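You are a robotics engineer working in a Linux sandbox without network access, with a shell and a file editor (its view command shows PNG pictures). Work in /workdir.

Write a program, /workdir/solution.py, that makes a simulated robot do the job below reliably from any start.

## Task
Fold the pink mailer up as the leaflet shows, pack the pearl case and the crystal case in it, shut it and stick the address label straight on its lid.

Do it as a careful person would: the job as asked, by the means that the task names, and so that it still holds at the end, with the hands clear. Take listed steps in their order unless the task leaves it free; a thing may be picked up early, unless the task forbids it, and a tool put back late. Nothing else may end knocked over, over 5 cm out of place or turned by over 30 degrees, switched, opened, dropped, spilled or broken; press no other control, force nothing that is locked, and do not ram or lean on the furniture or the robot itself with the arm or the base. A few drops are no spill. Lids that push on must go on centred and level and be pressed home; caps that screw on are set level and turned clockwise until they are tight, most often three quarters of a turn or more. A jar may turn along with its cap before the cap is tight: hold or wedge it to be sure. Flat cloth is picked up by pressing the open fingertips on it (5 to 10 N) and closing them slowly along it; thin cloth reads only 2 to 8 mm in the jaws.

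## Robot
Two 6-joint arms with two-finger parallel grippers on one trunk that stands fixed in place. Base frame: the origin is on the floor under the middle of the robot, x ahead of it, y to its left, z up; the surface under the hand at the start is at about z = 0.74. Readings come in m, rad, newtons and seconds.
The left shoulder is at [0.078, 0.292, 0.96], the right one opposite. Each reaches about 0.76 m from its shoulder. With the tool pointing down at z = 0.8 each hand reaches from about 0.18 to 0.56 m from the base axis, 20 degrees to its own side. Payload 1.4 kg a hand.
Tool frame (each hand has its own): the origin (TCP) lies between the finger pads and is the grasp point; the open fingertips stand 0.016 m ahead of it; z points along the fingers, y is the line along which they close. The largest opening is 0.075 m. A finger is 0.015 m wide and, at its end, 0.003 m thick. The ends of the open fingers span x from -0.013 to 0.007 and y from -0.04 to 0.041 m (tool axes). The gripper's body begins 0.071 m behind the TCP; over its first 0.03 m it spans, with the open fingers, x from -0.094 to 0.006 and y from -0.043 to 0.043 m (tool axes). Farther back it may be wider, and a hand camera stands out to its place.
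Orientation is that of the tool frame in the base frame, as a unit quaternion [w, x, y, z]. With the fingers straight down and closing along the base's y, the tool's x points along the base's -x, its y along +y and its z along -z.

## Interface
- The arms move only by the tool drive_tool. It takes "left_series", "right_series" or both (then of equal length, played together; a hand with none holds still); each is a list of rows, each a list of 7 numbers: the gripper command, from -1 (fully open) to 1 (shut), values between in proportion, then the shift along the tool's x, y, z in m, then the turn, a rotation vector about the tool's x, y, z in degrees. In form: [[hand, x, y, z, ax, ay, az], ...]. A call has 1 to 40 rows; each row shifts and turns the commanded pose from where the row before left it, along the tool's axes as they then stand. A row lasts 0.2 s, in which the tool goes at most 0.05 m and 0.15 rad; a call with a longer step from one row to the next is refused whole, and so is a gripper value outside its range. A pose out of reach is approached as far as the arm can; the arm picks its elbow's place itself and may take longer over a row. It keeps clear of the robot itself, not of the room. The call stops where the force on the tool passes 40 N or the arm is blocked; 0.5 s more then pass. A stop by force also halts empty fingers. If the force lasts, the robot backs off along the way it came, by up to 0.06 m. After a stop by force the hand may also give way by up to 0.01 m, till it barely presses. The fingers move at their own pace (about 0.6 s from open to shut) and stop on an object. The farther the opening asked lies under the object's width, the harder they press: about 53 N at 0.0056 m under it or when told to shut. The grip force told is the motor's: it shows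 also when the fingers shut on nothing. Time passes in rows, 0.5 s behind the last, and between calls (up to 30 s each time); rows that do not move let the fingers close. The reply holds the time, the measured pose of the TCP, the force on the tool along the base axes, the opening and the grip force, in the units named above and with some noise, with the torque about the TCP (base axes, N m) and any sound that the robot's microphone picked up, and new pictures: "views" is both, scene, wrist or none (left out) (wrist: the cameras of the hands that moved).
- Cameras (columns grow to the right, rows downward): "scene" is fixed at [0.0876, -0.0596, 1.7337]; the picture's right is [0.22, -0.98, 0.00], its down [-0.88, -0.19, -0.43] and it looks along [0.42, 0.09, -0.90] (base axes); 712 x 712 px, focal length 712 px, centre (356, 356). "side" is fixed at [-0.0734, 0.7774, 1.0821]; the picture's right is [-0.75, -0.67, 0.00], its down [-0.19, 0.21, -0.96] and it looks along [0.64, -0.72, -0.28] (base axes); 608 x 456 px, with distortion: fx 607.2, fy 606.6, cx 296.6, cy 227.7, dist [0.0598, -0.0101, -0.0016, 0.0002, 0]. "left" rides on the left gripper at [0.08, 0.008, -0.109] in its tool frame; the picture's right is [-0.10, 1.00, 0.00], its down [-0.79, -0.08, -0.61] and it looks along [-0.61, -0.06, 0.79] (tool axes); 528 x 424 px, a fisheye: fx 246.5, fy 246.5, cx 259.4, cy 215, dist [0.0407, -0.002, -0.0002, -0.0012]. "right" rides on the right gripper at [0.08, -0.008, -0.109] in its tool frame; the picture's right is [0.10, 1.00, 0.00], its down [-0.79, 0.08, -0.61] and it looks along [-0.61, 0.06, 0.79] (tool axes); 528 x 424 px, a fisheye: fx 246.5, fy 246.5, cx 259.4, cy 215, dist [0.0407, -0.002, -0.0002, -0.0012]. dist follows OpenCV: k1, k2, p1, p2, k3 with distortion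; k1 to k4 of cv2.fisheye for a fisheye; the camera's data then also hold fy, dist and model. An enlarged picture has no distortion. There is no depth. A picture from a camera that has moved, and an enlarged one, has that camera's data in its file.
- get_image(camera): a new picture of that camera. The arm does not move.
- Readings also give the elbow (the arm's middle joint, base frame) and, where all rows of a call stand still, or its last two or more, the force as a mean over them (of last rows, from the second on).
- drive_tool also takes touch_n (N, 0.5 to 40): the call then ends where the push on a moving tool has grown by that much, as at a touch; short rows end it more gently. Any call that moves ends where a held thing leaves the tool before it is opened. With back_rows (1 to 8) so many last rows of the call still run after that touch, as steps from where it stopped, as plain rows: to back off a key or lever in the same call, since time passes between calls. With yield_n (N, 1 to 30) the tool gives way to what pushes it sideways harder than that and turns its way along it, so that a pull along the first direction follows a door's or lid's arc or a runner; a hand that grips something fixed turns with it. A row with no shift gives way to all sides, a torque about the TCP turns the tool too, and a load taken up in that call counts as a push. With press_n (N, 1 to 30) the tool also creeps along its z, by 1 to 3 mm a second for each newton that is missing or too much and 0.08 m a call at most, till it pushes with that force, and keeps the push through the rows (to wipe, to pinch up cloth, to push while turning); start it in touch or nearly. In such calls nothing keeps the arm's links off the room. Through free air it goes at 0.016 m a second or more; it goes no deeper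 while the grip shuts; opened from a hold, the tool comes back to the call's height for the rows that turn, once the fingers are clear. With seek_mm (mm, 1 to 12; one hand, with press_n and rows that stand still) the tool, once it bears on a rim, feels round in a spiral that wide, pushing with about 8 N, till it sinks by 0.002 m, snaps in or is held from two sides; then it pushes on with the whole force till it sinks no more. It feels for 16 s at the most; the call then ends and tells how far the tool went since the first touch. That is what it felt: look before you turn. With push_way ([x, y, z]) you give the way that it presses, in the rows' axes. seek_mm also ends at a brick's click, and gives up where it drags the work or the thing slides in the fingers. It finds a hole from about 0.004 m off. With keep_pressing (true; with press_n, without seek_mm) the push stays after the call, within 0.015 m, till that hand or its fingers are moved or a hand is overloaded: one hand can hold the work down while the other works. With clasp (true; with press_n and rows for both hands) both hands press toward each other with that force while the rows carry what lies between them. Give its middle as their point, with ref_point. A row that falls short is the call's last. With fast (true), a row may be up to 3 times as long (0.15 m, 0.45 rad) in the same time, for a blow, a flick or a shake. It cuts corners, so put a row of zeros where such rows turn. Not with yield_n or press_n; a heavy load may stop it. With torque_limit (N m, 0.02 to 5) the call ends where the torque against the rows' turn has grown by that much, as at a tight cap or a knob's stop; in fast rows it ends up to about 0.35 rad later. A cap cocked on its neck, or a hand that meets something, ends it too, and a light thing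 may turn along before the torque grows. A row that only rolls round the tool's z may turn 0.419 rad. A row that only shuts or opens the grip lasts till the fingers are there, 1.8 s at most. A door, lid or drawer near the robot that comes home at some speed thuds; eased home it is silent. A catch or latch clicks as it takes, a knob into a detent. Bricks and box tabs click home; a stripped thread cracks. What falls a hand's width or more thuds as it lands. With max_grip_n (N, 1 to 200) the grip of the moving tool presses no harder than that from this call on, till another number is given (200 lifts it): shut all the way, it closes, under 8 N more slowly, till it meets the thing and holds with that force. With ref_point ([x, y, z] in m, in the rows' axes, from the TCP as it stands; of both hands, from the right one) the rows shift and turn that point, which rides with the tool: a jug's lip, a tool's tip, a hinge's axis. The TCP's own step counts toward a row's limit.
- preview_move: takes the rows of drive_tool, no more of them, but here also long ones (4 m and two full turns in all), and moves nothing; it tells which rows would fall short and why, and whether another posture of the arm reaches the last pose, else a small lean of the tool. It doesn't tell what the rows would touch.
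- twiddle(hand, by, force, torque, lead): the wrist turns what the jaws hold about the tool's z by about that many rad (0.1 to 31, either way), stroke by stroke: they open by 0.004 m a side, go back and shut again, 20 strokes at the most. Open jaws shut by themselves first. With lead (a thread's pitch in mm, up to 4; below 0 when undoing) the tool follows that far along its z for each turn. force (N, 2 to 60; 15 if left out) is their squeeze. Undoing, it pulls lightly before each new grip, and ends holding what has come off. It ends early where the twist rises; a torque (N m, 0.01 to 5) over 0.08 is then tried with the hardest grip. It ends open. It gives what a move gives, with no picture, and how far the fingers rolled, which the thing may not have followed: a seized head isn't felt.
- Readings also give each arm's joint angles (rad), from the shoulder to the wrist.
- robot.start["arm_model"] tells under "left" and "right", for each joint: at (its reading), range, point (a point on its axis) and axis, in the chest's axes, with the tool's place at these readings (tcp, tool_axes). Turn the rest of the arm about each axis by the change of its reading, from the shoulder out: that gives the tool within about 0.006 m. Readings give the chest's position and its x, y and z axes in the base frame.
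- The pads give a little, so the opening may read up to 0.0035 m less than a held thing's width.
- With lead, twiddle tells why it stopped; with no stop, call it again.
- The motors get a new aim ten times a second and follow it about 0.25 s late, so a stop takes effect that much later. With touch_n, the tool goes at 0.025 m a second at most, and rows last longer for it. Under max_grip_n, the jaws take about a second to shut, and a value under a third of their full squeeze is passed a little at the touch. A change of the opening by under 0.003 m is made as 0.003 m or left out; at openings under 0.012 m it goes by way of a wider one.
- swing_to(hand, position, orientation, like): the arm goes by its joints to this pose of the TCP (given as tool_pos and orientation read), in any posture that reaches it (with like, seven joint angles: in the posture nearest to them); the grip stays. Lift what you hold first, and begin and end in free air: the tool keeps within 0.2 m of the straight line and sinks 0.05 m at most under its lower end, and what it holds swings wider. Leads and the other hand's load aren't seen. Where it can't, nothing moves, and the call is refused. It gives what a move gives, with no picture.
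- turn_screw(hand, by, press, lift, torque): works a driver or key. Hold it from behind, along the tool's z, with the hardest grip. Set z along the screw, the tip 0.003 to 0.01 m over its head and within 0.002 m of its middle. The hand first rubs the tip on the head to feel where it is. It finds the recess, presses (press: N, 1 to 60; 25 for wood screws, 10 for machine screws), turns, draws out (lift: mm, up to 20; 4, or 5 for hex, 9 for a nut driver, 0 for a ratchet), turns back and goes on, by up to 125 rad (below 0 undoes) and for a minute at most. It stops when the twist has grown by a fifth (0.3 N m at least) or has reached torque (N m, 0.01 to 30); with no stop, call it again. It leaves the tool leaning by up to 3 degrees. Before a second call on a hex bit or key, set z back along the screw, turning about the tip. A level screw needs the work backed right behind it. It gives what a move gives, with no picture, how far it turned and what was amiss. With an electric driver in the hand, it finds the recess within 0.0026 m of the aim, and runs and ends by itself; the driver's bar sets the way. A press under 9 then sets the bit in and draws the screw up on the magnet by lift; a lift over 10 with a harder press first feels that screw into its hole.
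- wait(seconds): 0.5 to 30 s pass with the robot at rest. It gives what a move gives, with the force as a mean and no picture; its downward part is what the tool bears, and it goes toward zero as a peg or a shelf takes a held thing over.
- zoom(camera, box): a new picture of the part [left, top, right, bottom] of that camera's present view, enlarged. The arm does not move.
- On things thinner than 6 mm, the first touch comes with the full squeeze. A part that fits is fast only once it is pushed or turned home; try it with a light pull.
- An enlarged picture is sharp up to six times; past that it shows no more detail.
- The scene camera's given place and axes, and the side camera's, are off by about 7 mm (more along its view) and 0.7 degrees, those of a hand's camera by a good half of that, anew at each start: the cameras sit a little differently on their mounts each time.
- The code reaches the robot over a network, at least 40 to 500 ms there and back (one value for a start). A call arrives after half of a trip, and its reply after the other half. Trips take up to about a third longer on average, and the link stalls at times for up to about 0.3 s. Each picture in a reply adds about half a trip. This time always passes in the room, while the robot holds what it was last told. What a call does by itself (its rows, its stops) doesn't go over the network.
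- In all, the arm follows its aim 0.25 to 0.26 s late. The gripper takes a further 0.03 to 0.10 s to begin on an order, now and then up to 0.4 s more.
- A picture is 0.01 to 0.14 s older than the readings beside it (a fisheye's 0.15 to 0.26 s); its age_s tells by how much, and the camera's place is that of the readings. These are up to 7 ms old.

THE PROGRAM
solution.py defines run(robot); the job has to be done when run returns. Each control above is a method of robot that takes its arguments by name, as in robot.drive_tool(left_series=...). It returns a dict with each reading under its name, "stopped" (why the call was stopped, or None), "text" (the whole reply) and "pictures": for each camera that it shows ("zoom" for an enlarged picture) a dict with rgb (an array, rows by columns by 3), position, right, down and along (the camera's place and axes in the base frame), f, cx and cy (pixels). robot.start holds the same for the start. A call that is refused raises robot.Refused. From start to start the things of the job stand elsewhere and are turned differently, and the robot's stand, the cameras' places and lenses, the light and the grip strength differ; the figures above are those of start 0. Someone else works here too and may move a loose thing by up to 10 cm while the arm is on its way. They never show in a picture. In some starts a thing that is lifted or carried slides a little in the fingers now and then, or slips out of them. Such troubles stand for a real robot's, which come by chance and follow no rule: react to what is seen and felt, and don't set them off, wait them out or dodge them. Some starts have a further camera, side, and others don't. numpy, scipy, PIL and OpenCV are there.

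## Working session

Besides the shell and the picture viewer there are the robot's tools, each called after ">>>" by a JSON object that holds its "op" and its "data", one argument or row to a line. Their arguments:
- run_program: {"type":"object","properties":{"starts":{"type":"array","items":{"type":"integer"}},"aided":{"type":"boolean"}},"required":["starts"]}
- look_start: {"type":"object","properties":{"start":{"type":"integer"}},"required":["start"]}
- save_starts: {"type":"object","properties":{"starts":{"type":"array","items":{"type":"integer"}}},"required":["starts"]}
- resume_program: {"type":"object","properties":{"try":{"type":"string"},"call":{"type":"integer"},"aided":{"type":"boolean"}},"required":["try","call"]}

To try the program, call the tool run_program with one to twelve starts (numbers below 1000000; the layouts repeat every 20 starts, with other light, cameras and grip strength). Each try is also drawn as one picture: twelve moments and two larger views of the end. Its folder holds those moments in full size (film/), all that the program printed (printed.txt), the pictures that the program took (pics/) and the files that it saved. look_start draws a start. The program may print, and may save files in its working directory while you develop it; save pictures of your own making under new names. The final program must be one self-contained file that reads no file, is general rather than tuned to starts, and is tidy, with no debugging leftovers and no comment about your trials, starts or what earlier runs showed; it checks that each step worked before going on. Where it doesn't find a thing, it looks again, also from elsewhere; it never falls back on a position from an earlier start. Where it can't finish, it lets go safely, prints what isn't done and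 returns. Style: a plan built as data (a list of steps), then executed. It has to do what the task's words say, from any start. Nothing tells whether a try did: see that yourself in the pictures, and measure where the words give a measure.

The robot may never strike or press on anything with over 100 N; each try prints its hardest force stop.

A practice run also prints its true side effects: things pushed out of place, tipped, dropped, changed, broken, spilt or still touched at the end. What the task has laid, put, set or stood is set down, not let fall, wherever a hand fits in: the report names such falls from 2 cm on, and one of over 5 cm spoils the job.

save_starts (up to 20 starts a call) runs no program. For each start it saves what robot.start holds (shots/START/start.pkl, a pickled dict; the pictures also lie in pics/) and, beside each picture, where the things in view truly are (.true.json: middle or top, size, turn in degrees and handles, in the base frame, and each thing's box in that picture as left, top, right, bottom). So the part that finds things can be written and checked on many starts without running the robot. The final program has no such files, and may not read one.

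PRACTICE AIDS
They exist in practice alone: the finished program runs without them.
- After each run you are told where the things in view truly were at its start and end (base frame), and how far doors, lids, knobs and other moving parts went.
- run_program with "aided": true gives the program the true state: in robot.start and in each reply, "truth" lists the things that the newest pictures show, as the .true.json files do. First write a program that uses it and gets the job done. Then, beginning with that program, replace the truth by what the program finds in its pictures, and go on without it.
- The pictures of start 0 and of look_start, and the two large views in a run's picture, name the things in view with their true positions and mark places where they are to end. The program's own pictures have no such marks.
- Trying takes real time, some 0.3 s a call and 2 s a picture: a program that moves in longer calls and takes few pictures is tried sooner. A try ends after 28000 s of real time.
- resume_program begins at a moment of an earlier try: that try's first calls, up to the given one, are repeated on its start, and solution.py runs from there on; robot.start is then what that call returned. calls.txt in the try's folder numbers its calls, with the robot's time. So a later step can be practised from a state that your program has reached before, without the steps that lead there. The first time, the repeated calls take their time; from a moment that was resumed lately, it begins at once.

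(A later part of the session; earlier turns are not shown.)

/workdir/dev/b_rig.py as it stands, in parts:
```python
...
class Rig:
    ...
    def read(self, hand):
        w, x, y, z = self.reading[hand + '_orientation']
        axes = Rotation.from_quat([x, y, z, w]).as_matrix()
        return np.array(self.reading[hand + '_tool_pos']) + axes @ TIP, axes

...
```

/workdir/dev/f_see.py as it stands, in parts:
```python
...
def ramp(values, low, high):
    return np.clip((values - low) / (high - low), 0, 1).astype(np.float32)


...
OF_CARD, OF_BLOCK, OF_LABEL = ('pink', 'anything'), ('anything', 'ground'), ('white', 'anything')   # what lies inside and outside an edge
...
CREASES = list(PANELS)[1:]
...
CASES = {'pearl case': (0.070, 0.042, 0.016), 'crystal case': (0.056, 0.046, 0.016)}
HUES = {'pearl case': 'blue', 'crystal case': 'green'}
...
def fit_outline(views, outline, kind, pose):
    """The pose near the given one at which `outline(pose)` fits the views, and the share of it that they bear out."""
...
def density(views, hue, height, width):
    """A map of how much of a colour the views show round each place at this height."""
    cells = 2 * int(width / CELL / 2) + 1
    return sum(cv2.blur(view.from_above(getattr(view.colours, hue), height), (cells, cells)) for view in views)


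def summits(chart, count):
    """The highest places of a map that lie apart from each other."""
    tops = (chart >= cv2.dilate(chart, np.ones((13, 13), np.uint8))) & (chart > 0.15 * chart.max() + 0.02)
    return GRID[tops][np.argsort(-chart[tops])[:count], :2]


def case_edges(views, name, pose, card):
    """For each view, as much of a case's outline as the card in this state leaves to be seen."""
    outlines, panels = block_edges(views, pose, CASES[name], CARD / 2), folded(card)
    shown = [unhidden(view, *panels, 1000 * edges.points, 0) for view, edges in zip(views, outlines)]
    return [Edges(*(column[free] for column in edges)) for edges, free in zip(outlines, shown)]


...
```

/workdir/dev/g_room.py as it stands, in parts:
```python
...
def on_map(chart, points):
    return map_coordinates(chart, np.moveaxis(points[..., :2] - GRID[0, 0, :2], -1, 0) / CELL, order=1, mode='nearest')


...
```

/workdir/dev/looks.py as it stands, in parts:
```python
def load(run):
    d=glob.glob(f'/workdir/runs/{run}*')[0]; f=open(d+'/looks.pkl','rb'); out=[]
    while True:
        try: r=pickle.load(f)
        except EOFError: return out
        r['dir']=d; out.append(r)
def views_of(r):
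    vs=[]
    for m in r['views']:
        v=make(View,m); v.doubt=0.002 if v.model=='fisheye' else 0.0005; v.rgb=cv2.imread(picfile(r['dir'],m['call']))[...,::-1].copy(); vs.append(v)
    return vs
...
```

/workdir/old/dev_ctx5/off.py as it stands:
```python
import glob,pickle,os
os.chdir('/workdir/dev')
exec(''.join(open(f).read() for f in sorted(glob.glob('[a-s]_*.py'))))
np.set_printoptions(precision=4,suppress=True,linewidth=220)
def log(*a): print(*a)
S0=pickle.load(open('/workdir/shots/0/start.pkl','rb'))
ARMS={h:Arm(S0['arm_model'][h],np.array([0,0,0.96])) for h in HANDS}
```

View /workdir/runs/083_start22/film.png

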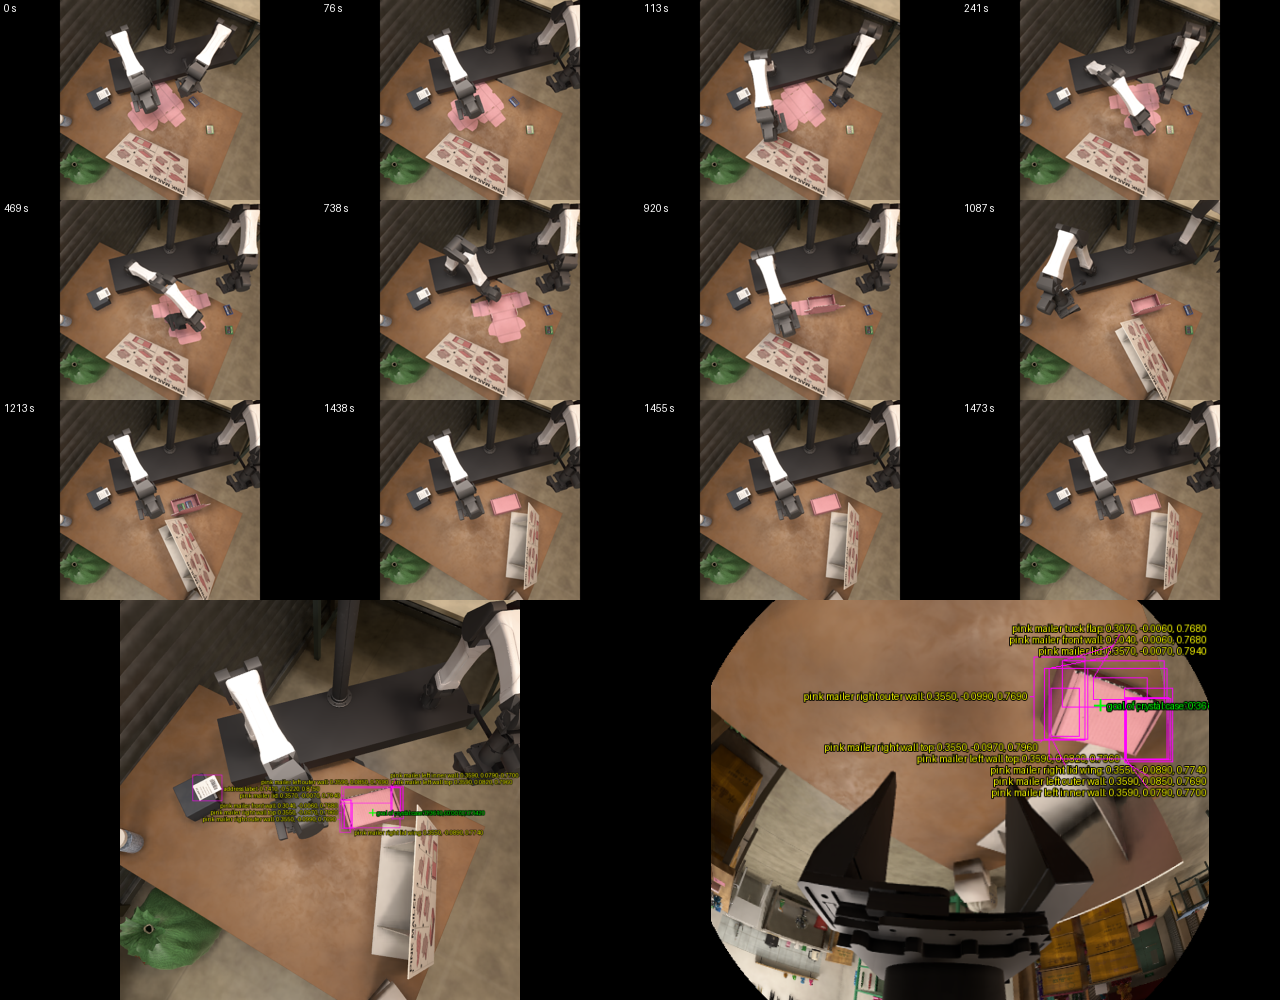

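```bash
cd /workdir/runs; sed -n 217,290p 083_start22/log.txt | cut -c1-230; awk 'NR>=460 && NR<=545' 083_start22/calls.txt | cut -c1-110 | awk 'NR%3==0'; ls 083_start22/pics | awk -F_ '$1>=460 && $1<=560' | grep png | tr '\n' ' '
```

```text
[463] === step 14 lock the right side wall cpu 63
[463]   room [  0.347  -0.033 -98.772] -> [  0.36   0.   -90.  ] rating 14
[465]   gL 0.8,-0.4,0.0 q0.85
[466]     . l L -42,-51,31 e -0,1,6 F -0.2,-0.0,0.3 g33  | box 1,1,1 -0 t0 f=88 lbe=90 lfe=89 li=97 lo=90 lt=82 rbe=94
[467]     . l L -42,-51,30 e -0,1,5 F 0.3,-0.1,-0.3 g2  | box 1,1,1 -0 t0 f=89
[468]     . l L -43,-52,29 e -1,1,4 F -2.6,-1.6,9.6 g2  | box 1,1,1 -0 t0 
[469]     . l L -61,-47,29 e 7,4,4 F 1.4,0.7,6.1 g2  | box -23,11,2 8 t1 
[470]     . l L -42,-53,95 e 0,-1,0 F 0.6,-0.1,0.1 g24  | box 11,1,1 -1 t0 
[475]   look 359,-10,-91 d-1,-10,-1 e-2,1,0.1 q0.87 lt=90/82 li=90/97
[477]   gL 1.3,0.8,0.0 q0.87
[478]     . l L -78,-1,53 e -3,-1,-5 F 0.5,1.2,9.9 g40  | box 1,2,1 -0 t0 
[480]   gR 1.3,0.3,0.0 q0.85
[481]     . r L -78,-1,53 e -3,-1,-5 F 0.4,0.9,9.6 g40 | R 87,-1,22 e 1,-1,0 F 0.9,-0.7,0.1 g44  | box 1,2,1 -0 t0 rbe=105 rfe=107
[482]     . r L -78,-1,53 e -3,-1,-5 F 0.5,1.0,10.1 g40 | R 117,-1,70 e 1,-1,-0 F -0.5,1.7,-0.9 g44  | box 1,2,1 -0 t0 rbe=95 rfe=96
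[485]   gR 2.6,0.4,0.0 q0.84
[486]     . r L -78,-1,53 e -3,-1,-5 F 0.8,-0.2,9.2 g40 | R 211,-2,8 e 1,-2,1 F 0.0,-0.3,0.7 g0  | box 1,2,1 -0 t0 
[487]    . 93.7,0.4,61.9 e -0.7,0.4,3.3 r 0.6,0.6,0.2 F 1,-1,1 g53 box 0.7,1.6,1.0 -0.1 o 85.8 t 8.7 i 44.2 sum 52.9 ears 96.2 95.2 f 89.6 b 90.2
[488]    . 79.4,0.7,51.5 e -2.1,0.7,5.1 r 0.8,1.2,0.6 F 1,-1,2 g44 box 0.7,1.6,1.0 -0.1 o 90.6 t 14.9 i 65.6 sum 80.5 ears 96.2 95.2 f 89.6 b 90.2
[489]    . 76.0,2.2,33.7 e -3.0,2.2,3.7 r 0.7,1.1,0.4 F 0,0,1 g34 box -0.3,1.6,1.0 -0.1 o 90.4 t 11.2 i 117.8 sum 129.0 ears 96.2 95.2 f 89.6 b 90.2
[490]    . 77.5,2.0,30.6 e -4.2,2.0,3.5 r 0.9,1.4,0.0 F -0,-1,1 g24 box -2.3,0.5,1.0 -0.1 o 89.4 t 9.9 i 136.4 sum 146.3 ears 89.4 89.4 f 89.6 b 90.2
[491]   !! ['stopped in row 4 (right hand): the held thing left the tool; the commanded pose is now the measured one']
[492]    . 80.1,1.5,29.7 e -5.4,1.5,2.2 r 0.4,1.7,0.2 F -2,-2,2 g15 box -3.3,0.5,1.0 -0.1 o 90.5 t 27.9 i 134.2 sum 162.1 ears 90.1 90.1 f 89.6 b 90.2
[493]    . 82.0,1.6,28.3 e -6.5,1.6,2.3 r 0.3,1.9,0.2 F -0,-2,2 g10 box -3.3,0.5,1.0 -0.1 o 90.6 t 41.3 i 130.6 sum 171.9 ears 90.2 90.2 f 89.6 b 90.2
[495]    . 78.5,1.1,41.1 e -2.4,1.1,-0.9 r 0.1,0.7,0.3 F -2,1,-2 g14 box -3.3,0.5,4.0 -0.1 o 89.8 t 39.6 i 123.6 sum 163.2 ears 89.5 89.5 f 89.6 b 90.2
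[496]    . 79.7,5.1,46.6 e 0.7,-0.5,-1.2 r -0.0,-0.0,-0.6 F 1,-0,0 g30 box -4.3,0.5,2.0 -0.1 o 88.7 t 34.8 i 118.8 sum 153.6 ears 89.4 89.4 f 89.6 b 90.2
[497]    . 77.4,10.3,49.7 e 0.9,-0.8,-0.6 r -0.2,-0.1,-0.7 F -1,-1,3 g48 box -4.3,0.5,1.0 -0.1 o 88.2 t 42.8 i 107.9 sum 150.7 ears 89.4 89.3 f 89.6 b 90.2
[498]    . 73.8,13.6,49.0 e -0.7,-2.4,-1.7 r -0.9,1.3,-1.1 F -0,-2,7 g51 box -4.3,1.5,1.0 0.9 o 88.0 t 53.7 i 101.1 sum 154.8 ears 89.3 89.3 f 89.6 b 90.2
[499]    . 75.0,14.3,44.9 e -2.9,0.5,-1.6 r 0.1,1.0,0.4 F -0,-0,6 g58 box -4.3,1.5,1.0 0.9 o 89.7 t 51.0 i 117.1 sum 168.1 ears 89.5 89.5 f 89.6 b 90.2
[500]    . 76.4,14.3,43.0 e -6.8,1.0,-2.7 r 0.7,2.7,-1.4 F -3,-2,8 g58 box -4.3,1.5,1.0 0.9 o 90.4 t 58.6 i 121.0 sum 179.6 ears 90.0 90.0 f 89.6 b 90.2
[501]   !! ['heard: click, click']
[501]    . 76.2,12.3,39.4 e -7.0,-1.0,-5.2 r 0.1,2.5,-0.8 F -3,-1,12 g58 box -4.3,1.5,1.0 0.9 o 89.6 t 84.4 i 96.0 sum 180.4 ears 89.5 89.5 f 89.6 b 90.2
[502]    . 77.2,15.0,44.3 e -0.8,1.2,-0.5 r 0.1,0.0,0.1 F 0,-0,-1 g58 box -4.3,1.5,1.0 0.9 o 89.5 t 83.2 i 96.0 sum 179.2 ears 89.5 89.5 f 89.6 b 90.2
[503]    . 74.6,11.3,87.2 e 1.0,0.2,-0.2 r 0.1,-0.6,0.1 F -1,0,-1 g58 box -4.3,1.5,1.0 0.9 o 89.5 t 83.2 i 96.0 sum 179.2 ears 89.5 89.4 f 89.6 b 90.2
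[506]    . 249.7,44.9,190.0 e 0.4,0.3,0.0 r 0.2,-0.4,-0.0 F 0,-0,-0 g75 box -5.3,1.5,1.0 0.9 o 89.5 t 83.2 i 96.0 sum 179.2 ears 89.5 89.4 f 89.7 b 89.4
[512]   look 360,-5,-90 d0,5,1 e-1,0,-0.4 q0.86 b=90 lt=90/83 li=90/97 rfe=90 ro=90 rt=90/83 ri=90/96
[512] === step 15 pack the crystal case cpu 73
[517]   at cryst n4 e-85,-912,40.8 q0.69
[522]   at cryst n8 e-85,-910,-29.4 q0.76
[522]   pack crystal case 0.013426875323695023 Grip(hand='right', body=180, lean=35, width=np.float64(46.0))
[525]   gR 0.4,0.0,0.0 q0.43
[529]     . r R 681,162,23 e 1,-0,-0 F -0.1,-0.2,-1.2 g69  | box 0,1,1 0 t0 rt=83
[530]     . r R 681,162,8 e 1,-0,3 F -0.7,-0.1,0.4 g69  | box 0,1,1 0 t0 
[531]     . r R 681,162,7 e 1,-0,2 F -0.2,-1.2,0.3 g0  | box 0,1,1 0 t0 
[531]   TROUBLE the crystal case is not in the fingers
[537]   look 360,-5,-90 d0,-0,-0 e-1,-0,-0.5 q0.86 lt=90/83 li=90/97 rt=90/83 ri=90/96
[542]   at cryst n4 e-48,-883,0.7 q0.54
[547]   at cryst n8 e-90,-907,59.9 q0.70
[547]   pack crystal case 0 None
[552]   at cryst n4 e-136,-960,41.9 q0.65
[557]   at cryst n8 e-98,-916,66.9 q0.76
[557]   stow crystal case [ 0.505 -0.692 49.916] Grip(hand='right', body=-90, lean=35, width=np.float64(56.0)) [ 0.475 -0.55  20.   ]
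[560]   gR -0.0,0.3,0.0 q0.49
[564]     . r R 686,151,22 e 0,1,-1 F -0.8,0.8,0.4 g75  | box -0,1,1 0 t0 
[565]     . r R 687,150,6 e 1,0,1 F 0.2,-0.8,0.1 g75  | box -0,1,1 0 t0 
[566]     . r R 687,150,6 e 1,0,1 F 0.4,0.4,0.3 g0  | box -0,1,1 0 t0 
[566]   TROUBLE the crystal case is not in the fingers
[572]   look 360,-5,-90 d-0,0,0 e-1,-0,-0.4 q0.86 lt=90/83 li=90/97 rt=90/83 ri=90/96
[577]   at cryst n4 e-3,-2,-3.2 q0.76
[577]   pack crystal case 0.014 Grip(hand='left', body=180, lean=35, width=np.float64(46.0))
[580]   gL 2.3,-3.7,0.0 q0.51
[584]     . l L -230,240,23 e -1,1,0 F -0.3,-0.1,0.1 g67  | box -0,1,1 0 t0 ri=96 ro=90
[585]     . l L -230,239,6 e -1,0,1 F 0.4,1.6,-0.4 g67  | box -0,1,1 0 t0 
[586]     . l L -231,240,6 e -2,1,1 F -0.2,-0.5,0.5 g45  | box -0,1,1 0 t0 
[587]     . l L -230,239,87 e -1,0,-3 F 0.3,-1.1,-0.8 g45  | box -0,1,1 0 t0 
[589]   gL 0.7,-0.1,0.0 q0.81
[593]     . l L 29,3,16 e -1,-1,-1 F -0.2,-0.9,-0.3 g45  | box -0,1,1 0 t0 
[594]     . l L 28,4,9 e -2,-0,2 F -2.5,-2.8,10.0 g45  | box 1,1,1 0 t0 
[595]     . l L 28,2,100 e -2,-2,-0 F -0.3,0.6,-1.1 g55  | box 1,2,1 0 t0 
[600]   look 360,-5,-90 d1,-0,-0 e-2,1,-0.4 q0.86 lt=90/83 li=90/97 rt=90/83 ri=90/96
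[605]   at cryst n4 e-0,1,0.9 q0.92
[605] === step 16 pack the pearl case cpu 87
[610]   at pearl n4 e-1,-1,-0.5 q0.90
[610]   pack pearl case 0.014 Grip(hand='left', body=0, lean=35, width=np.float64(42.0))
[613]   gL -0.9,2.7,0.0 q0.79
462 920.9 s zoom
465 933.7 s get_image
468 938.7 s drive_tool
471 949.7 s drive_tool
474 950.3 s zoom
477 957.5 s get_image
480 964.2 s get_image
483 972.1 s drive_tool
486 979.0 s drive_tool
489 988.3 s drive_tool
492 993.4 s drive_tool
495 1004.8 s drive_tool
498 1012.7 s drive_tool
501 1019.0 s drive_tool
504 1028.1 s drive_tool
507 1036.9 s drive_tool
510 1038.2 s get_image
513 1042.4 s drive_tool
516 1043.0 s get_image
519 1049.2 s get_image
522 1049.9 s get_image
525 1059.0 s get_image
528 1062.9 s drive_tool
531 1068.6 s drive_tool
534 1076.5 s get_image
537 1077.2 s zoom
540 1079.8 s get_image
543 1086.1 s drive_tool
460_zoom.png 461_zoom.png 463_right.png 475_left.png 476_zoom.png 477_zoom.png 479_left.png 510_left.png 511_right.png 512_zoom.png 513_zoom.png 515_left.png 522_left.png 523_right.png 524_zoom.png 525_zoom.png 527_left.png 530_right.png 536_right.png 
```

```bash
cd /workdir/dev; sed -n 1,140p f_see.py
```

```text
# ---------------------------------------------------------------- colours

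WOOD = np.array([0.105, 0.087])


class Colours:
    """What each pixel of a view looks like, with the camera's colour cast taken out."""

    def __init__(self, rgb):
        red, green, blue = np.moveaxis(cv2.GaussianBlur(rgb.astype(np.float32), (0, 0), 0.8), -1, 0)
        self.light = (red + green + blue) / 3
        tint = np.stack([red - green, green - blue], -1) / (3 * self.light + 15)[..., None]
        table = (np.abs(tint - WOOD) < 0.04).all(-1) & (self.light > 40)
        if table.mean() > 0.02:
            tint -= np.median(tint[table], 0) - WOOD
        self.red, self.yellow = tint[..., 0], tint[..., 1]
        self.wood = ramp(self.red, 0.05, 0.08) * ramp(self.yellow, 0.035, 0.065) * ramp(self.light, 15, 35)
        self.pink = ramp(self.red, 0.045, 0.075) * (1 - ramp(self.yellow, 0.025, 0.06)) * ramp(self.light, 18, 35)
        self.ground = np.minimum(self.wood + self.pink, 1)
        self.anything = np.ones_like(self.ground)
        self.usual = np.median(self.light[table]) if table.any() else 100.0
        self.look = np.stack([np.log(self.light + 12), 4 * self.red, 6 * self.yellow], -1)

    @cached_property
    def white(self):
        return ramp(self.light / self.usual, 1.15, 1.4) * (1 - ramp(np.hypot(self.red, self.yellow), 0.04, 0.07))

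    @cached_property
    def dark(self):
        return (1 - ramp(self.light / self.usual, 0.9, 1.2)) * (1 - ramp(np.hypot(self.red, self.yellow), 0.05, 0.08))

    @cached_property
    def blue(self):
        return ramp(-self.yellow, 0.04, 0.09) * (1 - ramp(self.red, 0.0, 0.04))

    @cached_property
    def green(self):
        return ramp(-self.red, 0.04, 0.1) * ramp(self.yellow, -0.01, 0.03)


def ramp(values, low, high):
    return np.clip((values - low) / (high - low), 0, 1).astype(np.float32)


# ---------------------------------------------------------------- fitting models to edges

Edges = namedtuple('Edges', 'points along inward part')
OF_CARD, OF_BLOCK, OF_LABEL = ('pink', 'anything'), ('anything', 'ground'), ('white', 'anything')   # what lies inside and outside an edge


def border(outline, step, margin=1.5):
    """Points along a flat polygon's sides, with the directions along them and into it."""
    outline = np.array(outline, float)
    hand = np.sign(cv2.contourArea(outline.astype(np.float32), True))
    rows = []
    for a, b in zip(outline, np.roll(outline, -1, 0)):
        length, way = np.linalg.norm(b - a), np.r_[unit(b - a), 0]
        count = int((length - 2 * margin) / step + 0.7)
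        rows += [(np.r_[a, 0] + way * (length / 2 + step * (i - (count - 1) / 2)), way, hand * np.cross(UP, way)) for i in range(count)]
    return [np.array(column) for column in zip(*rows)]


def steps_across(view, edges, offsets, kind):
    """How plain a step of colour there is at each offset (px) outward of edge points, and how the offset grows as they move."""
    pixels = view.project(edges.points)
    moves = np.stack([view.project(edges.points + 1e-4 * axis) - pixels for axis in np.eye(3)], 1) / 1e-4
    tangent, inward = (np.einsum('nk,nkj->nj', way, moves) for way in (edges.along, edges.inward))
    normal = unit(np.c_[-tangent[:, 1], tangent[:, 0]])
    normal = normal[:, None] * -np.sign((inward * normal).sum(1))[:, None, None]
    lines, colours = pixels[:, None] + offsets[:, None] * normal, view.colours
    merit = np.linalg.norm(view.sample(colours.look, lines - 1.3 * normal) - view.sample(colours.look, lines + 1.3 * normal), axis=-1) / 0.12
    for name, side in zip(kind, (-2.3, 2.3)):
        merit *= view.sample(getattr(colours, name), lines + side * normal)
    return merit * view.inside(pixels, 8)[:, None], (moves * normal).sum(-1)


def support(views, edges, kind=OF_CARD, slack=0.0008):
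    """For each edge point that no arm hides, between 0 and 1, how well its view bears it out."""
    shares = [np.zeros(0)]
    for view, seen in zip(views, edges):
        if len(seen.part):
            merit, _ = steps_across(view, seen, np.linspace(-1, 1, 3) * slack * view.scale(seen.points), kind)
            pixels = view.project(seen.points[:, None] + seen.inward[:, None] * [[0.003], [-0.003]])
            free = view.sample(view.colours.white if kind == OF_LABEL else view.colours.ground, pixels).max(1) > 0.5
            shares.append(ramp(merit.max(1), 0.6, 2)[free])
    return np.concatenate(shares)


def vote(views, edges, motions, changes, kind=OF_CARD):
    """Of these small changes of the state, the one that lays most edge points on steps of colour."""
    votes = np.zeros(len(changes))
    for view, seen in zip(views, edges):
        if len(seen.part):
            stride = max(1.0, 0.001 * view.scale(seen.points))
            merit, slope = steps_across(view, seen, np.arange(-24, 25) * stride, kind)
            offsets = np.einsum('nk,njk->nj', slope, motions(seen)[:, :changes.shape[1]]) @ changes.T / stride
            merit = cv2.blur(ramp(merit, 0.6, 2), (3, 1))
            votes += np.take_along_axis(merit, np.clip(offsets.round().astype(int) + 24, 0, 48), 1).sum(0)
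    return changes[np.argmax(votes)] * votes.any()


def refine(views, edges, motions, spread, state, expected, reach, kind=OF_CARD):
    """One step that brings edges nearer to where the views show them; each view may be a little off by itself.

    `motions(edges)` tells how their points move with each value of the state.
    """
    rows, misses = [np.zeros((0, len(state) + 3 * len(views)))], [np.zeros(0)]
    for i, (view, seen) in enumerate(zip(views, edges)):
        if len(seen.part):
            scale, line = view.scale(seen.points), np.linspace(-1, 1, 21)
            merit, slope = steps_across(view, seen, line * (reach * scale + 1), kind)
            miss, good = peaks(np.sqrt(merit) * (1 - 0.4 * line ** 2), line * (reach * scale + 1))
            own = np.zeros((len(miss), 3 * len(views)))
            own[:, 3 * i:3 * i + 3] = slope * view.doubt
            noise = np.hypot(0.6, scale * max(0.0005, reach / 4))
            rows.append(np.c_[np.einsum('nk,njk->nj', slope, motions(seen)) * spread, own][good] / noise)
            misses.append(miss[good] / noise)
    pull = np.r_[(expected - state) / spread, np.zeros(3 * len(views))]
    change, _ = robust_step(np.vstack(rows), np.concatenate(misses), 1.0, 4 * np.eye(len(pull)), 4 * pull)
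    return state + change[:len(state)] * spread


NUDGES = np.mgrid[-7:8, -7:8, -4:5].reshape(3, -1).T * [0.002, 0.002, 1.0]


def turned_about(points, pivot, axis):
    """How points move per degree of a turn."""
    return np.radians(np.cross(axis, points - pivot))


def sliding(points, pose):
    """How the points of a thing on the table move with its x, y and turn."""
    return np.stack(np.broadcast_arrays(X, Y, turned_about(points, placed(pose)[0], UP)), 1)


# ---------------------------------------------------------------- the folded mailer in pictures

CREASES = list(PANELS)[1:]
```

```bash
cd /workdir/dev; sed -n 286,400p f_see.py; cat looks.py; cat mont; ls /workdir/runs/083_start22/pics | grep png | awk -F_ '$1>=510 && $1<=600' | tr '\n' ' '
```

```text
    state = settle(state, (0.003, 0.002, 0.0012, 0.0012))
    shares = support(views, card_edges(views, state))
    return state[:3], snapped(zip(CREASES, state[3:])), shares.sum() / (len(shares) + 40)


# ---------------------------------------------------------------- the cases and the label in pictures

CASES = {'pearl case': (0.070, 0.042, 0.016), 'crystal case': (0.056, 0.046, 0.016)}
HUES = {'pearl case': 'blue', 'crystal case': 'green'}
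LABEL = (0.06, 0.08)
FEEDER = (0.12, 0.118, 0.075)
FEEDER_BEHIND = 0.0428      # from the label's middle to the feeder's, along the label's y
LABEL_RIM = border(np.array([(-500, -500), (500, -500), (500, 500), (-500, 500)]) * LABEL, 3.0)


def block_edges(views, pose, size, foot=0.0):
    """For each view, the outline of an upright block against what is behind it."""
    (origin, axes), half, edges = placed(pose), np.array(size) / 2, []
    middle = origin + (foot + half[2]) * UP
    for view in views:
        eye, rows = (view.position - middle) @ axes, []
        for (along, a, b), i, j in product(permutations(range(3)), (-1, 1), (-1, 1)):
            if i * eye[a] > half[a] and j * eye[b] <= half[b]:
                ways = axes.T[[along, a, b]]
                rows += [(middle + [t, i * half[a], j * half[b]] @ ways, ways[0], -j * ways[2], 0)
                         for t in np.arange(0.004 - half[along], half[along] - 0.003, 0.003)]
        edges.append(Edges(*map(np.array, zip(*rows))))
    return edges


def label_edges(views, pose, height):
    points, along, inward = LABEL_RIM
    axes = placed(pose)[1]
    return [Edges(in_room(pose, points / 1000 + height * UP), along @ axes.T, inward @ axes.T, np.zeros(len(points), int))] * len(views)


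def feeder_pose(label):
    return label + FEEDER_BEHIND * heading(label[2] + 90)


def borne_out(views, edges, kind, slack=0.0008):
    shares = support(views, edges, kind, slack)
    return shares.sum() / (len(shares) + 15)


def fit_outline(views, outline, kind, pose):
    """The pose near the given one at which `outline(pose)` fits the views, and the share of it that they bear out."""
    def motions(edges):
        return sliding(edges.points, pose)

    pose = pose + vote(views, outline(pose), motions, NUDGES * [1, 1, 2.5], kind)
    for reach in (0.003, 0.002, 0.001):
        pose = refine(views, outline(pose), motions, np.array([0.01, 0.01, 8]), pose, pose, reach, kind)
    return pose, borne_out(views, outline(pose), kind)


def seeming_shift(view, edges, kind, pivot):
    """How far aside from where they are expected one view shows these edges, at the pivot, and the share that it then bears out."""
    def shifted(state):
        return [edges._replace(points=pivot + (edges.points - pivot) @ rot(np.radians(state[[4, 5, 2]])).T + state[[0, 1, 3]])]

    def motions(seen):
        about_x, about_y, about_z = (turned_about(seen.points, pivot, axis) for axis in np.eye(3))
        return np.stack(np.broadcast_arrays(X, Y, about_z, UP, about_x, about_y), 1)

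    def fit(state):
        for reach in (0.004, 0.003, 0.002, 0.0012):
            state = refine([view], shifted(state), motions, np.array([0.003, 0.003, 1.0, 0.0004, 0.5, 0.5]), state, 0 * state, reach, kind)
        return np.r_[state[:2], 0], borne_out([view], shifted(state), kind)

    view.doubt = 0.0
    fits = fit(np.zeros(6)), fit(np.r_[vote([view], [edges], motions, NUDGES, kind), 0, 0, 0])
    return max(fits, key=lambda one: one[1] - 5 * np.linalg.norm(one[0]))


def density(views, hue, height, width):
    """A map of how much of a colour the views show round each place at this height."""
    cells = 2 * int(width / CELL / 2) + 1
    return sum(cv2.blur(view.from_above(getattr(view.colours, hue), height), (cells, cells)) for view in views)


def summits(chart, count):
    """The highest places of a map that lie apart from each other."""
    tops = (chart >= cv2.dilate(chart, np.ones((13, 13), np.uint8))) & (chart > 0.15 * chart.max() + 0.02)
    return GRID[tops][np.argsort(-chart[tops])[:count], :2]


def case_edges(views, name, pose, card):
    """For each view, as much of a case's outline as the card in this state leaves to be seen."""
    outlines, panels = block_edges(views, pose, CASES[name], CARD / 2), folded(card)
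    shown = [unhidden(view, *panels, 1000 * edges.points, 0) for view, edges in zip(views, outlines)]
    return [Edges(*(column[free] for column in edges)) for edges, free in zip(outlines, shown)]


def find_case(views, name, card):
    """Where a case lies, and how well the views bear that out."""
    hue = sum((1 if case == name else -1) * density(views, HUES[case], 0.011, 0.05) for case in CASES)
    spots = summits(hue * ramp(density(views, 'ground', 0, 0.15), 0.3, 1), 3)
    fits = [fit_outline(views, lambda pose: case_edges(views, name, pose, card), OF_BLOCK, np.r_[spot, angle])
            for spot in spots for angle in range(0, 180, 20)]
    return max(fits, key=lambda fit: fit[1], default=(None, 0))


def fit_label(views, pose, height=FEEDER[2]):
    return fit_outline(views, lambda pose: label_edges(views, pose, height), OF_LABEL, pose)


def find_label(views):
    """Where the label lies on its feeder, and how well the views bear both out."""
    spots = summits(density(views, 'white', FEEDER[2], 0.06) * density(views, 'dark', FEEDER[2], 0.15), 5)
    fits = [fit_label(views, np.r_[spot, angle]) for spot in spots for angle in range(0, 180, 20)]
    rated = [(pose + spin * UP, share, borne_out(views, block_edges(views, feeder_pose(pose + spin * UP), FEEDER), OF_BLOCK, 0.002))
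             for pose, share in fits for spin in (0, 180) if share > 0.4]
    pose, share, feeder = max(rated, key=lambda fit: fit[1] + fit[2], default=(None, 0, 0))
    return pose, min(share, feeder + 0.2)
def load(run):
    d=glob.glob(f'/workdir/runs/{run}*')[0]; f=open(d+'/looks.pkl','rb'); out=[]
    while True:
        try: r=pickle.load(f)
        except EOFError: return out
        r['dir']=d; out.append(r)
def views_of(r):
    vs=[]
    for m in r['views']:
        v=make(View,m); v.doubt=0.002 if v.model=='fisheye' else 0.0005; v.rgb=cv2.imread(picfile(r['dir'],m['call']))[...,::-1].copy(); vs.append(v)
    return vs
def tile(ims,cols,size=None,name='m'):
    if size: ims=[cv2.resize(i,None,fx=size/i.shape[1],fy=size/i.shape[1],interpolation=cv2.INTER_AREA) for i in ims]
    W=max(i.shape[1] for i in ims); rows=[]
    for k in range(0,len(ims),cols):
        r=ims[k:k+cols]; R=np.zeros((max(i.shape[0] for i in r),W*cols,3),np.uint8)
        for j,i in enumerate(r): R[:i.shape[0],j*W:j*W+i.shape[1]]=i
        rows.append(R)
    cv2.imwrite(f'/workdir/view/{name}.png',np.vstack(rows)[...,::-1])
_PF={}
def picfile(d,call):
    if d not in _PF:
        calls=[int(l.split()[0]) for l in open(d+'/calls.txt') if l.split()[-1] in('get_image','zoom')]
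        fs=sorted((f for f in glob.glob(d+'/pics/*.png') if not os.path.basename(f).startswith('000')),key=lambda f:int(os.path.basename(f).split('_')[0]))
        _PF[d]=dict(zip(calls[::-1],fs[::-1]))
    return _PF[d][call]
def draw(vs,edges,kind=OF_CARD):
    ims=[]
    for v,e in zip(vs,edges):
        im=v.rgb.copy()
        if len(e.part):
            p=v.project(e.points); m,_=steps_across(v,e,np.linspace(-1,1,3)*0.0008*v.scale(e.points),kind)
            for q,g in zip(p,m.max(1)): cv2.circle(im,tuple(((q-0.5)*4).astype(int).tolist()),4,(0,255,0) if g>1.2 else (0,0,255),-1,cv2.LINE_AA,2)
        ims.append(im)
    return ims
#!/usr/bin/env python3
"""mont RUN cols size n1 n2 ... : montage of pictures by call number (RUN '-' = newest) -> view/m.png"""
import sys,glob,cv2,numpy as np,os
run=sys.argv[1]
run=sorted(glob.glob('/workdir/runs/*'),key=os.path.getmtime)[-1] if run=='-' else glob.glob('/workdir/runs/'+run+'*')[0]
cols,size=int(sys.argv[2]),int(sys.argv[3]); fs=[]
for a in sys.argv[4:]:
    fs+=sorted(glob.glob(f'{run}/pics/{int(a):03d}_*.png') if a.isdigit() else (glob.glob(f'{run}/pics/*{a}*.png') or glob.glob(f'{run}/{a}*.png') or glob.glob(f'{run}/{a}*.jpg')))
ims=[]
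for f in fs:
    im=cv2.imread(f); k=size/im.shape[1]; im=cv2.resize(im,None,fx=k,fy=k,interpolation=cv2.INTER_AREA)
    im=im[:,:size]
    cv2.putText(im,os.path.basename(f)[:-4],(3,14),0,0.45,(0,255,255),1); ims.append(im)
rows=[]
for i in range(0,len(ims),cols):
    r=ims[i:i+cols]; H=max(x.shape[0] for x in r); R=np.zeros((H,size*cols,3),np.uint8)
    for j,x in enumerate(r): R[:x.shape[0],j*size:j*size+x.shape[1]]=x
    rows.append(R)
cv2.imwrite('/workdir/view/m.png',np.vstack(rows)); print(run,len(ims))
510_left.png 511_right.png 512_zoom.png 513_zoom.png 515_left.png 522_left.png 523_right.png 524_zoom.png 525_zoom.png 527_left.png 530_right.png 536_right.png 561_left.png 562_right.png 563_zoom.png 564_zoom.png 566_left.png 567_right.png 568_side.png 569_scene.png 571_left.png 572_right.png 573_side.png 574_scene.png 577_right.png 586_left.png 587_right.png 588_zoom.png 589_zoom.png 591_left.png 592_right.png 593_side.png 594_scene.png 596_left.png 597_right.png 598_side.png 599_scene.png 
```

```bash
cd /workdir/dev; ./mont 083_start22 4 400 566 567 568 569 571 572 573 574 577; cat off.py
```

```text
/workdir/runs/083_start22 9
import glob,pickle,os,json
os.chdir('/workdir/dev')
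exec(''.join(open(f).read() for f in sorted(glob.glob('[a-s]_*.py'))+['y_dev.py']))
def log(*a): print(*a)
def shot(L):
    S=pickle.load(open(f'/workdir/shots/{L}/start.pkl','rb')); S['truth']=[t for f in glob.glob(f'/workdir/shots/{L}/pics/*.true.json') for t in json.load(open(f))['things']]
    class R: start=S; Refused=Exception
    _P[0]=Proxy(R); job=Job(_P[0]); job.poses['mailer']=tpose('mailer'); l=job.poses['label']=tpose('address label')
    for n in CASES: job.poses[n]=tpose(n)
    job.room=Room(list(job.rig.lenses.values()),job.poses['mailer'],Block(l+0.0428*heading(l[2]+90),(0.12,0.118,0.075)))
    return job
def ck(run,i):
    d=pickle.load(open(glob.glob(f'/workdir/runs/{run}*')[0]+f'/ck_{i:02d}.pkl','rb')); return restore(d[0],None)
```

View /workdir/view/m.png

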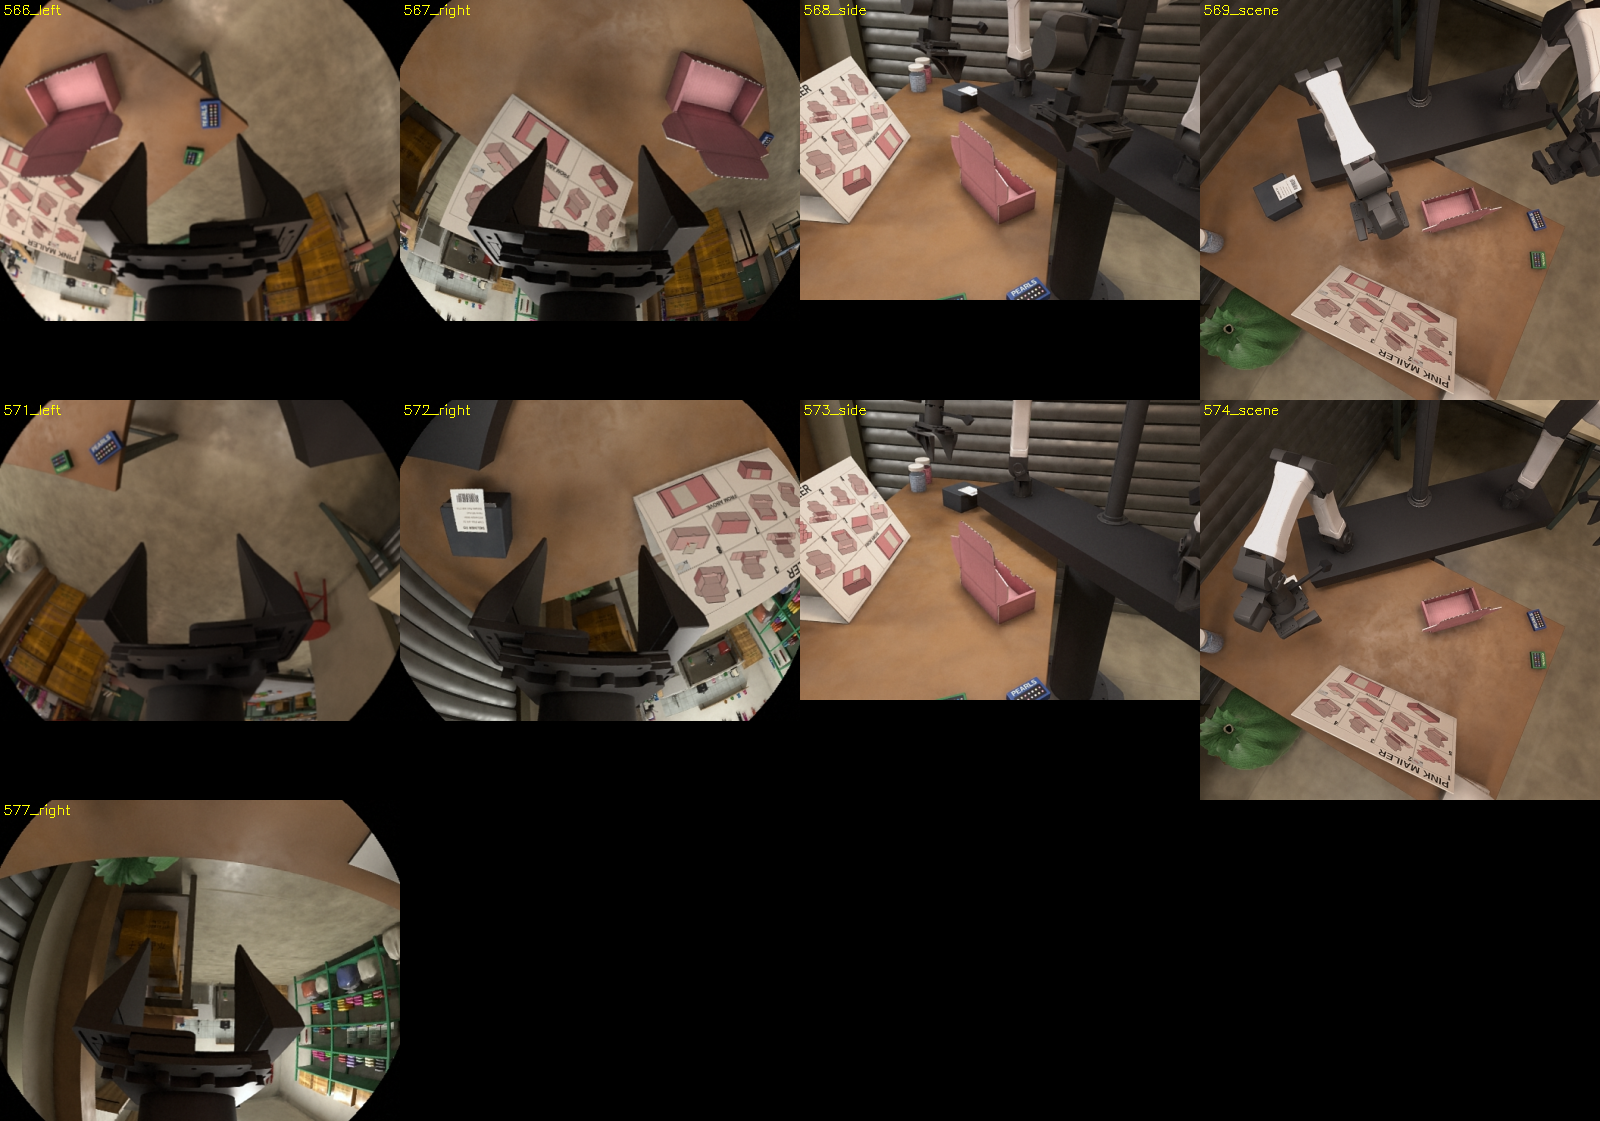

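```bash
cd /workdir/dev; cat > t27.py <<'E'
exec(open('off.py').read()); exec(open('looks.py').read())
import sys
def cands(views,name,card,k):
    def patch(hue): return np.maximum(density(views,hue,0.011,0.05)-k*density(views,hue,0.011,0.12),0)
    hue = sum((1 if case == name else -1) * patch(HUES[case]) for case in CASES)
    chart=hue * ramp(density(views, 'ground', 0, 0.15), 0.3, 1)
    spots = summits(chart, 3); out=[]
    for spot in spots:
        fits=[fit_outline(views, lambda pose: case_edges(views, name, pose, card), OF_BLOCK, np.r_[spot, angle]) for angle in range(0, 180, 20)]
        p,q=max(fits,key=lambda f:f[1]); out.append((p,q,float(on_map(chart,np.r_[spot,0][None])[0])))
    return out
for run in sys.argv[1:]:
    for r in load(run):
        if r['kind']!='locate' or r['name']=='label': continue
        vs=views_of(r); t=r['truth'].get(r['name']); card=np.r_[r['pose'],[r['angles'][n] for n in CREASES]]
        line=f"{run} s{r['step']} {r['name'][:5]} n{len(vs)}"
        for k in (0,2):
            line+=' | '+' '.join(f"{np.linalg.norm(p[:2]-t['centre'][:2])*1000:.0f}:q{q:.2f}h{h:.2f}" for p,q,h in cands(vs,r['name'],card,k))
        print(line,flush=True)
E
python3 t27.py 083_start22 & python3 t27.py 083_start32 083_start30; wait
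```

```text
083_start32 s1 cryst n12 | 4:q0.93h4.52 | 4:q0.93h2.30
083_start22 s1 cryst n12 | 866:q0.56h3.31 3:q0.94h3.27 793:q0.70h3.00 | 3:q0.94h1.75
083_start32 s1 pearl n12 | 4:q0.89h2.87 | 4:q0.89h1.25 178:q0.57h0.24
083_start32 s9 cryst n4 | 4:q0.92h1.79 | 4:q0.92h0.92
083_start22 s1 pearl n12 | 1:q0.98h3.55 | 1:q0.98h1.45
083_start32 s9 pearl n4 | 4:q0.82h1.10 | 4:q0.82h0.47
083_start22 s2 cryst n4 | 3:q0.92h1.29 841:q0.57h1.00 791:q0.63h1.00 | 3:q0.92h0.69
083_start32 s9 cryst n4 | 4:q0.92h1.80 | 4:q0.92h0.93
083_start22 s2 pearl n4 | 1:q0.95h1.47 | 1:q0.95h0.59
083_start32 s15 cryst n4 | 5:q0.88h1.61 | 5:q0.88h0.90
083_start32 s15 cryst n4 | 3:q0.90h1.25 | 3:q0.90h0.74
083_start22 s5 cryst n4 | 3:q0.91h1.34 845:q0.55h1.00 824:q0.53h0.74 | 3:q0.91h0.74
083_start32 s16 pearl n4 | 2:q0.71h0.39 | 2:q0.71h0.18 411:q0.87h0.05
083_start22 s15 cryst n4 | 971:q0.56h1.00 916:q0.69h0.99 900:q0.50h0.97 | 3:q0.75h0.46
083_start32 s16 pearl n4 | 2:q0.84h0.75 | 3:q0.84h0.32
083_start22 s15 cryst n8 | 987:q0.58h2.32 914:q0.75h2.00 914:q0.76h2.00 | 4:q0.80h0.76
083_start30 s1 cryst n12 | 3:q0.97h4.04 | 3:q0.97h1.89
083_start22 s15 cryst n4 | 884:q0.54h1.00 884:q0.54h1.00 883:q0.54h1.00 | 3:q0.76h0.45
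083_start30 s1 pearl n12 | 2:q0.97h4.43 | 2:q0.97h1.90 139:q0.54h0.37
083_start22 s15 cryst n8 | 966:q0.56h2.36 912:q0.70h2.00 914:q0.65h2.00 | 3:q0.80h0.74
083_start30 s2 cryst n4 | 2:q0.93h1.61 | 2:q0.93h0.76
083_start30 s15 cryst n4 | 4:q0.92h1.43 | 4:q0.92h0.77
083_start22 s15 cryst n4 | 884:q0.52h1.00 883:q0.53h1.00 969:q0.65h1.00 | 4:q0.81h0.47
083_start30 s15 cryst n4 | 2:q0.92h1.09 | 2:q0.92h0.66
083_start30 s16 pearl n4 | 2:q0.95h1.63 | 2:q0.95h0.72
083_start30 s16 pearl n4 | 2:q0.88h0.97 | 1:q0.88h0.45
083_start22 s15 cryst n8 | 967:q0.58h2.37 921:q0.76h2.00 919:q0.75h2.00 | 4:q0.83h0.76
083_start22 s15 cryst n4 | 869:q0.60h1.00 972:q0.60h1.00 3:q0.76h0.85 | 3:q0.76h0.46
083_start22 s15 cryst n4 | 709:q0.61h1.00 637:q0.65h0.99 1:q0.92h0.89 | 1:q0.92h0.54
083_start22 s16 pearl n4 | 2:q0.90h1.11 | 2:q0.90h0.54
083_start22 s16 pearl n4 | 0:q0.85h0.68 | 3:q0.85h0.30
```

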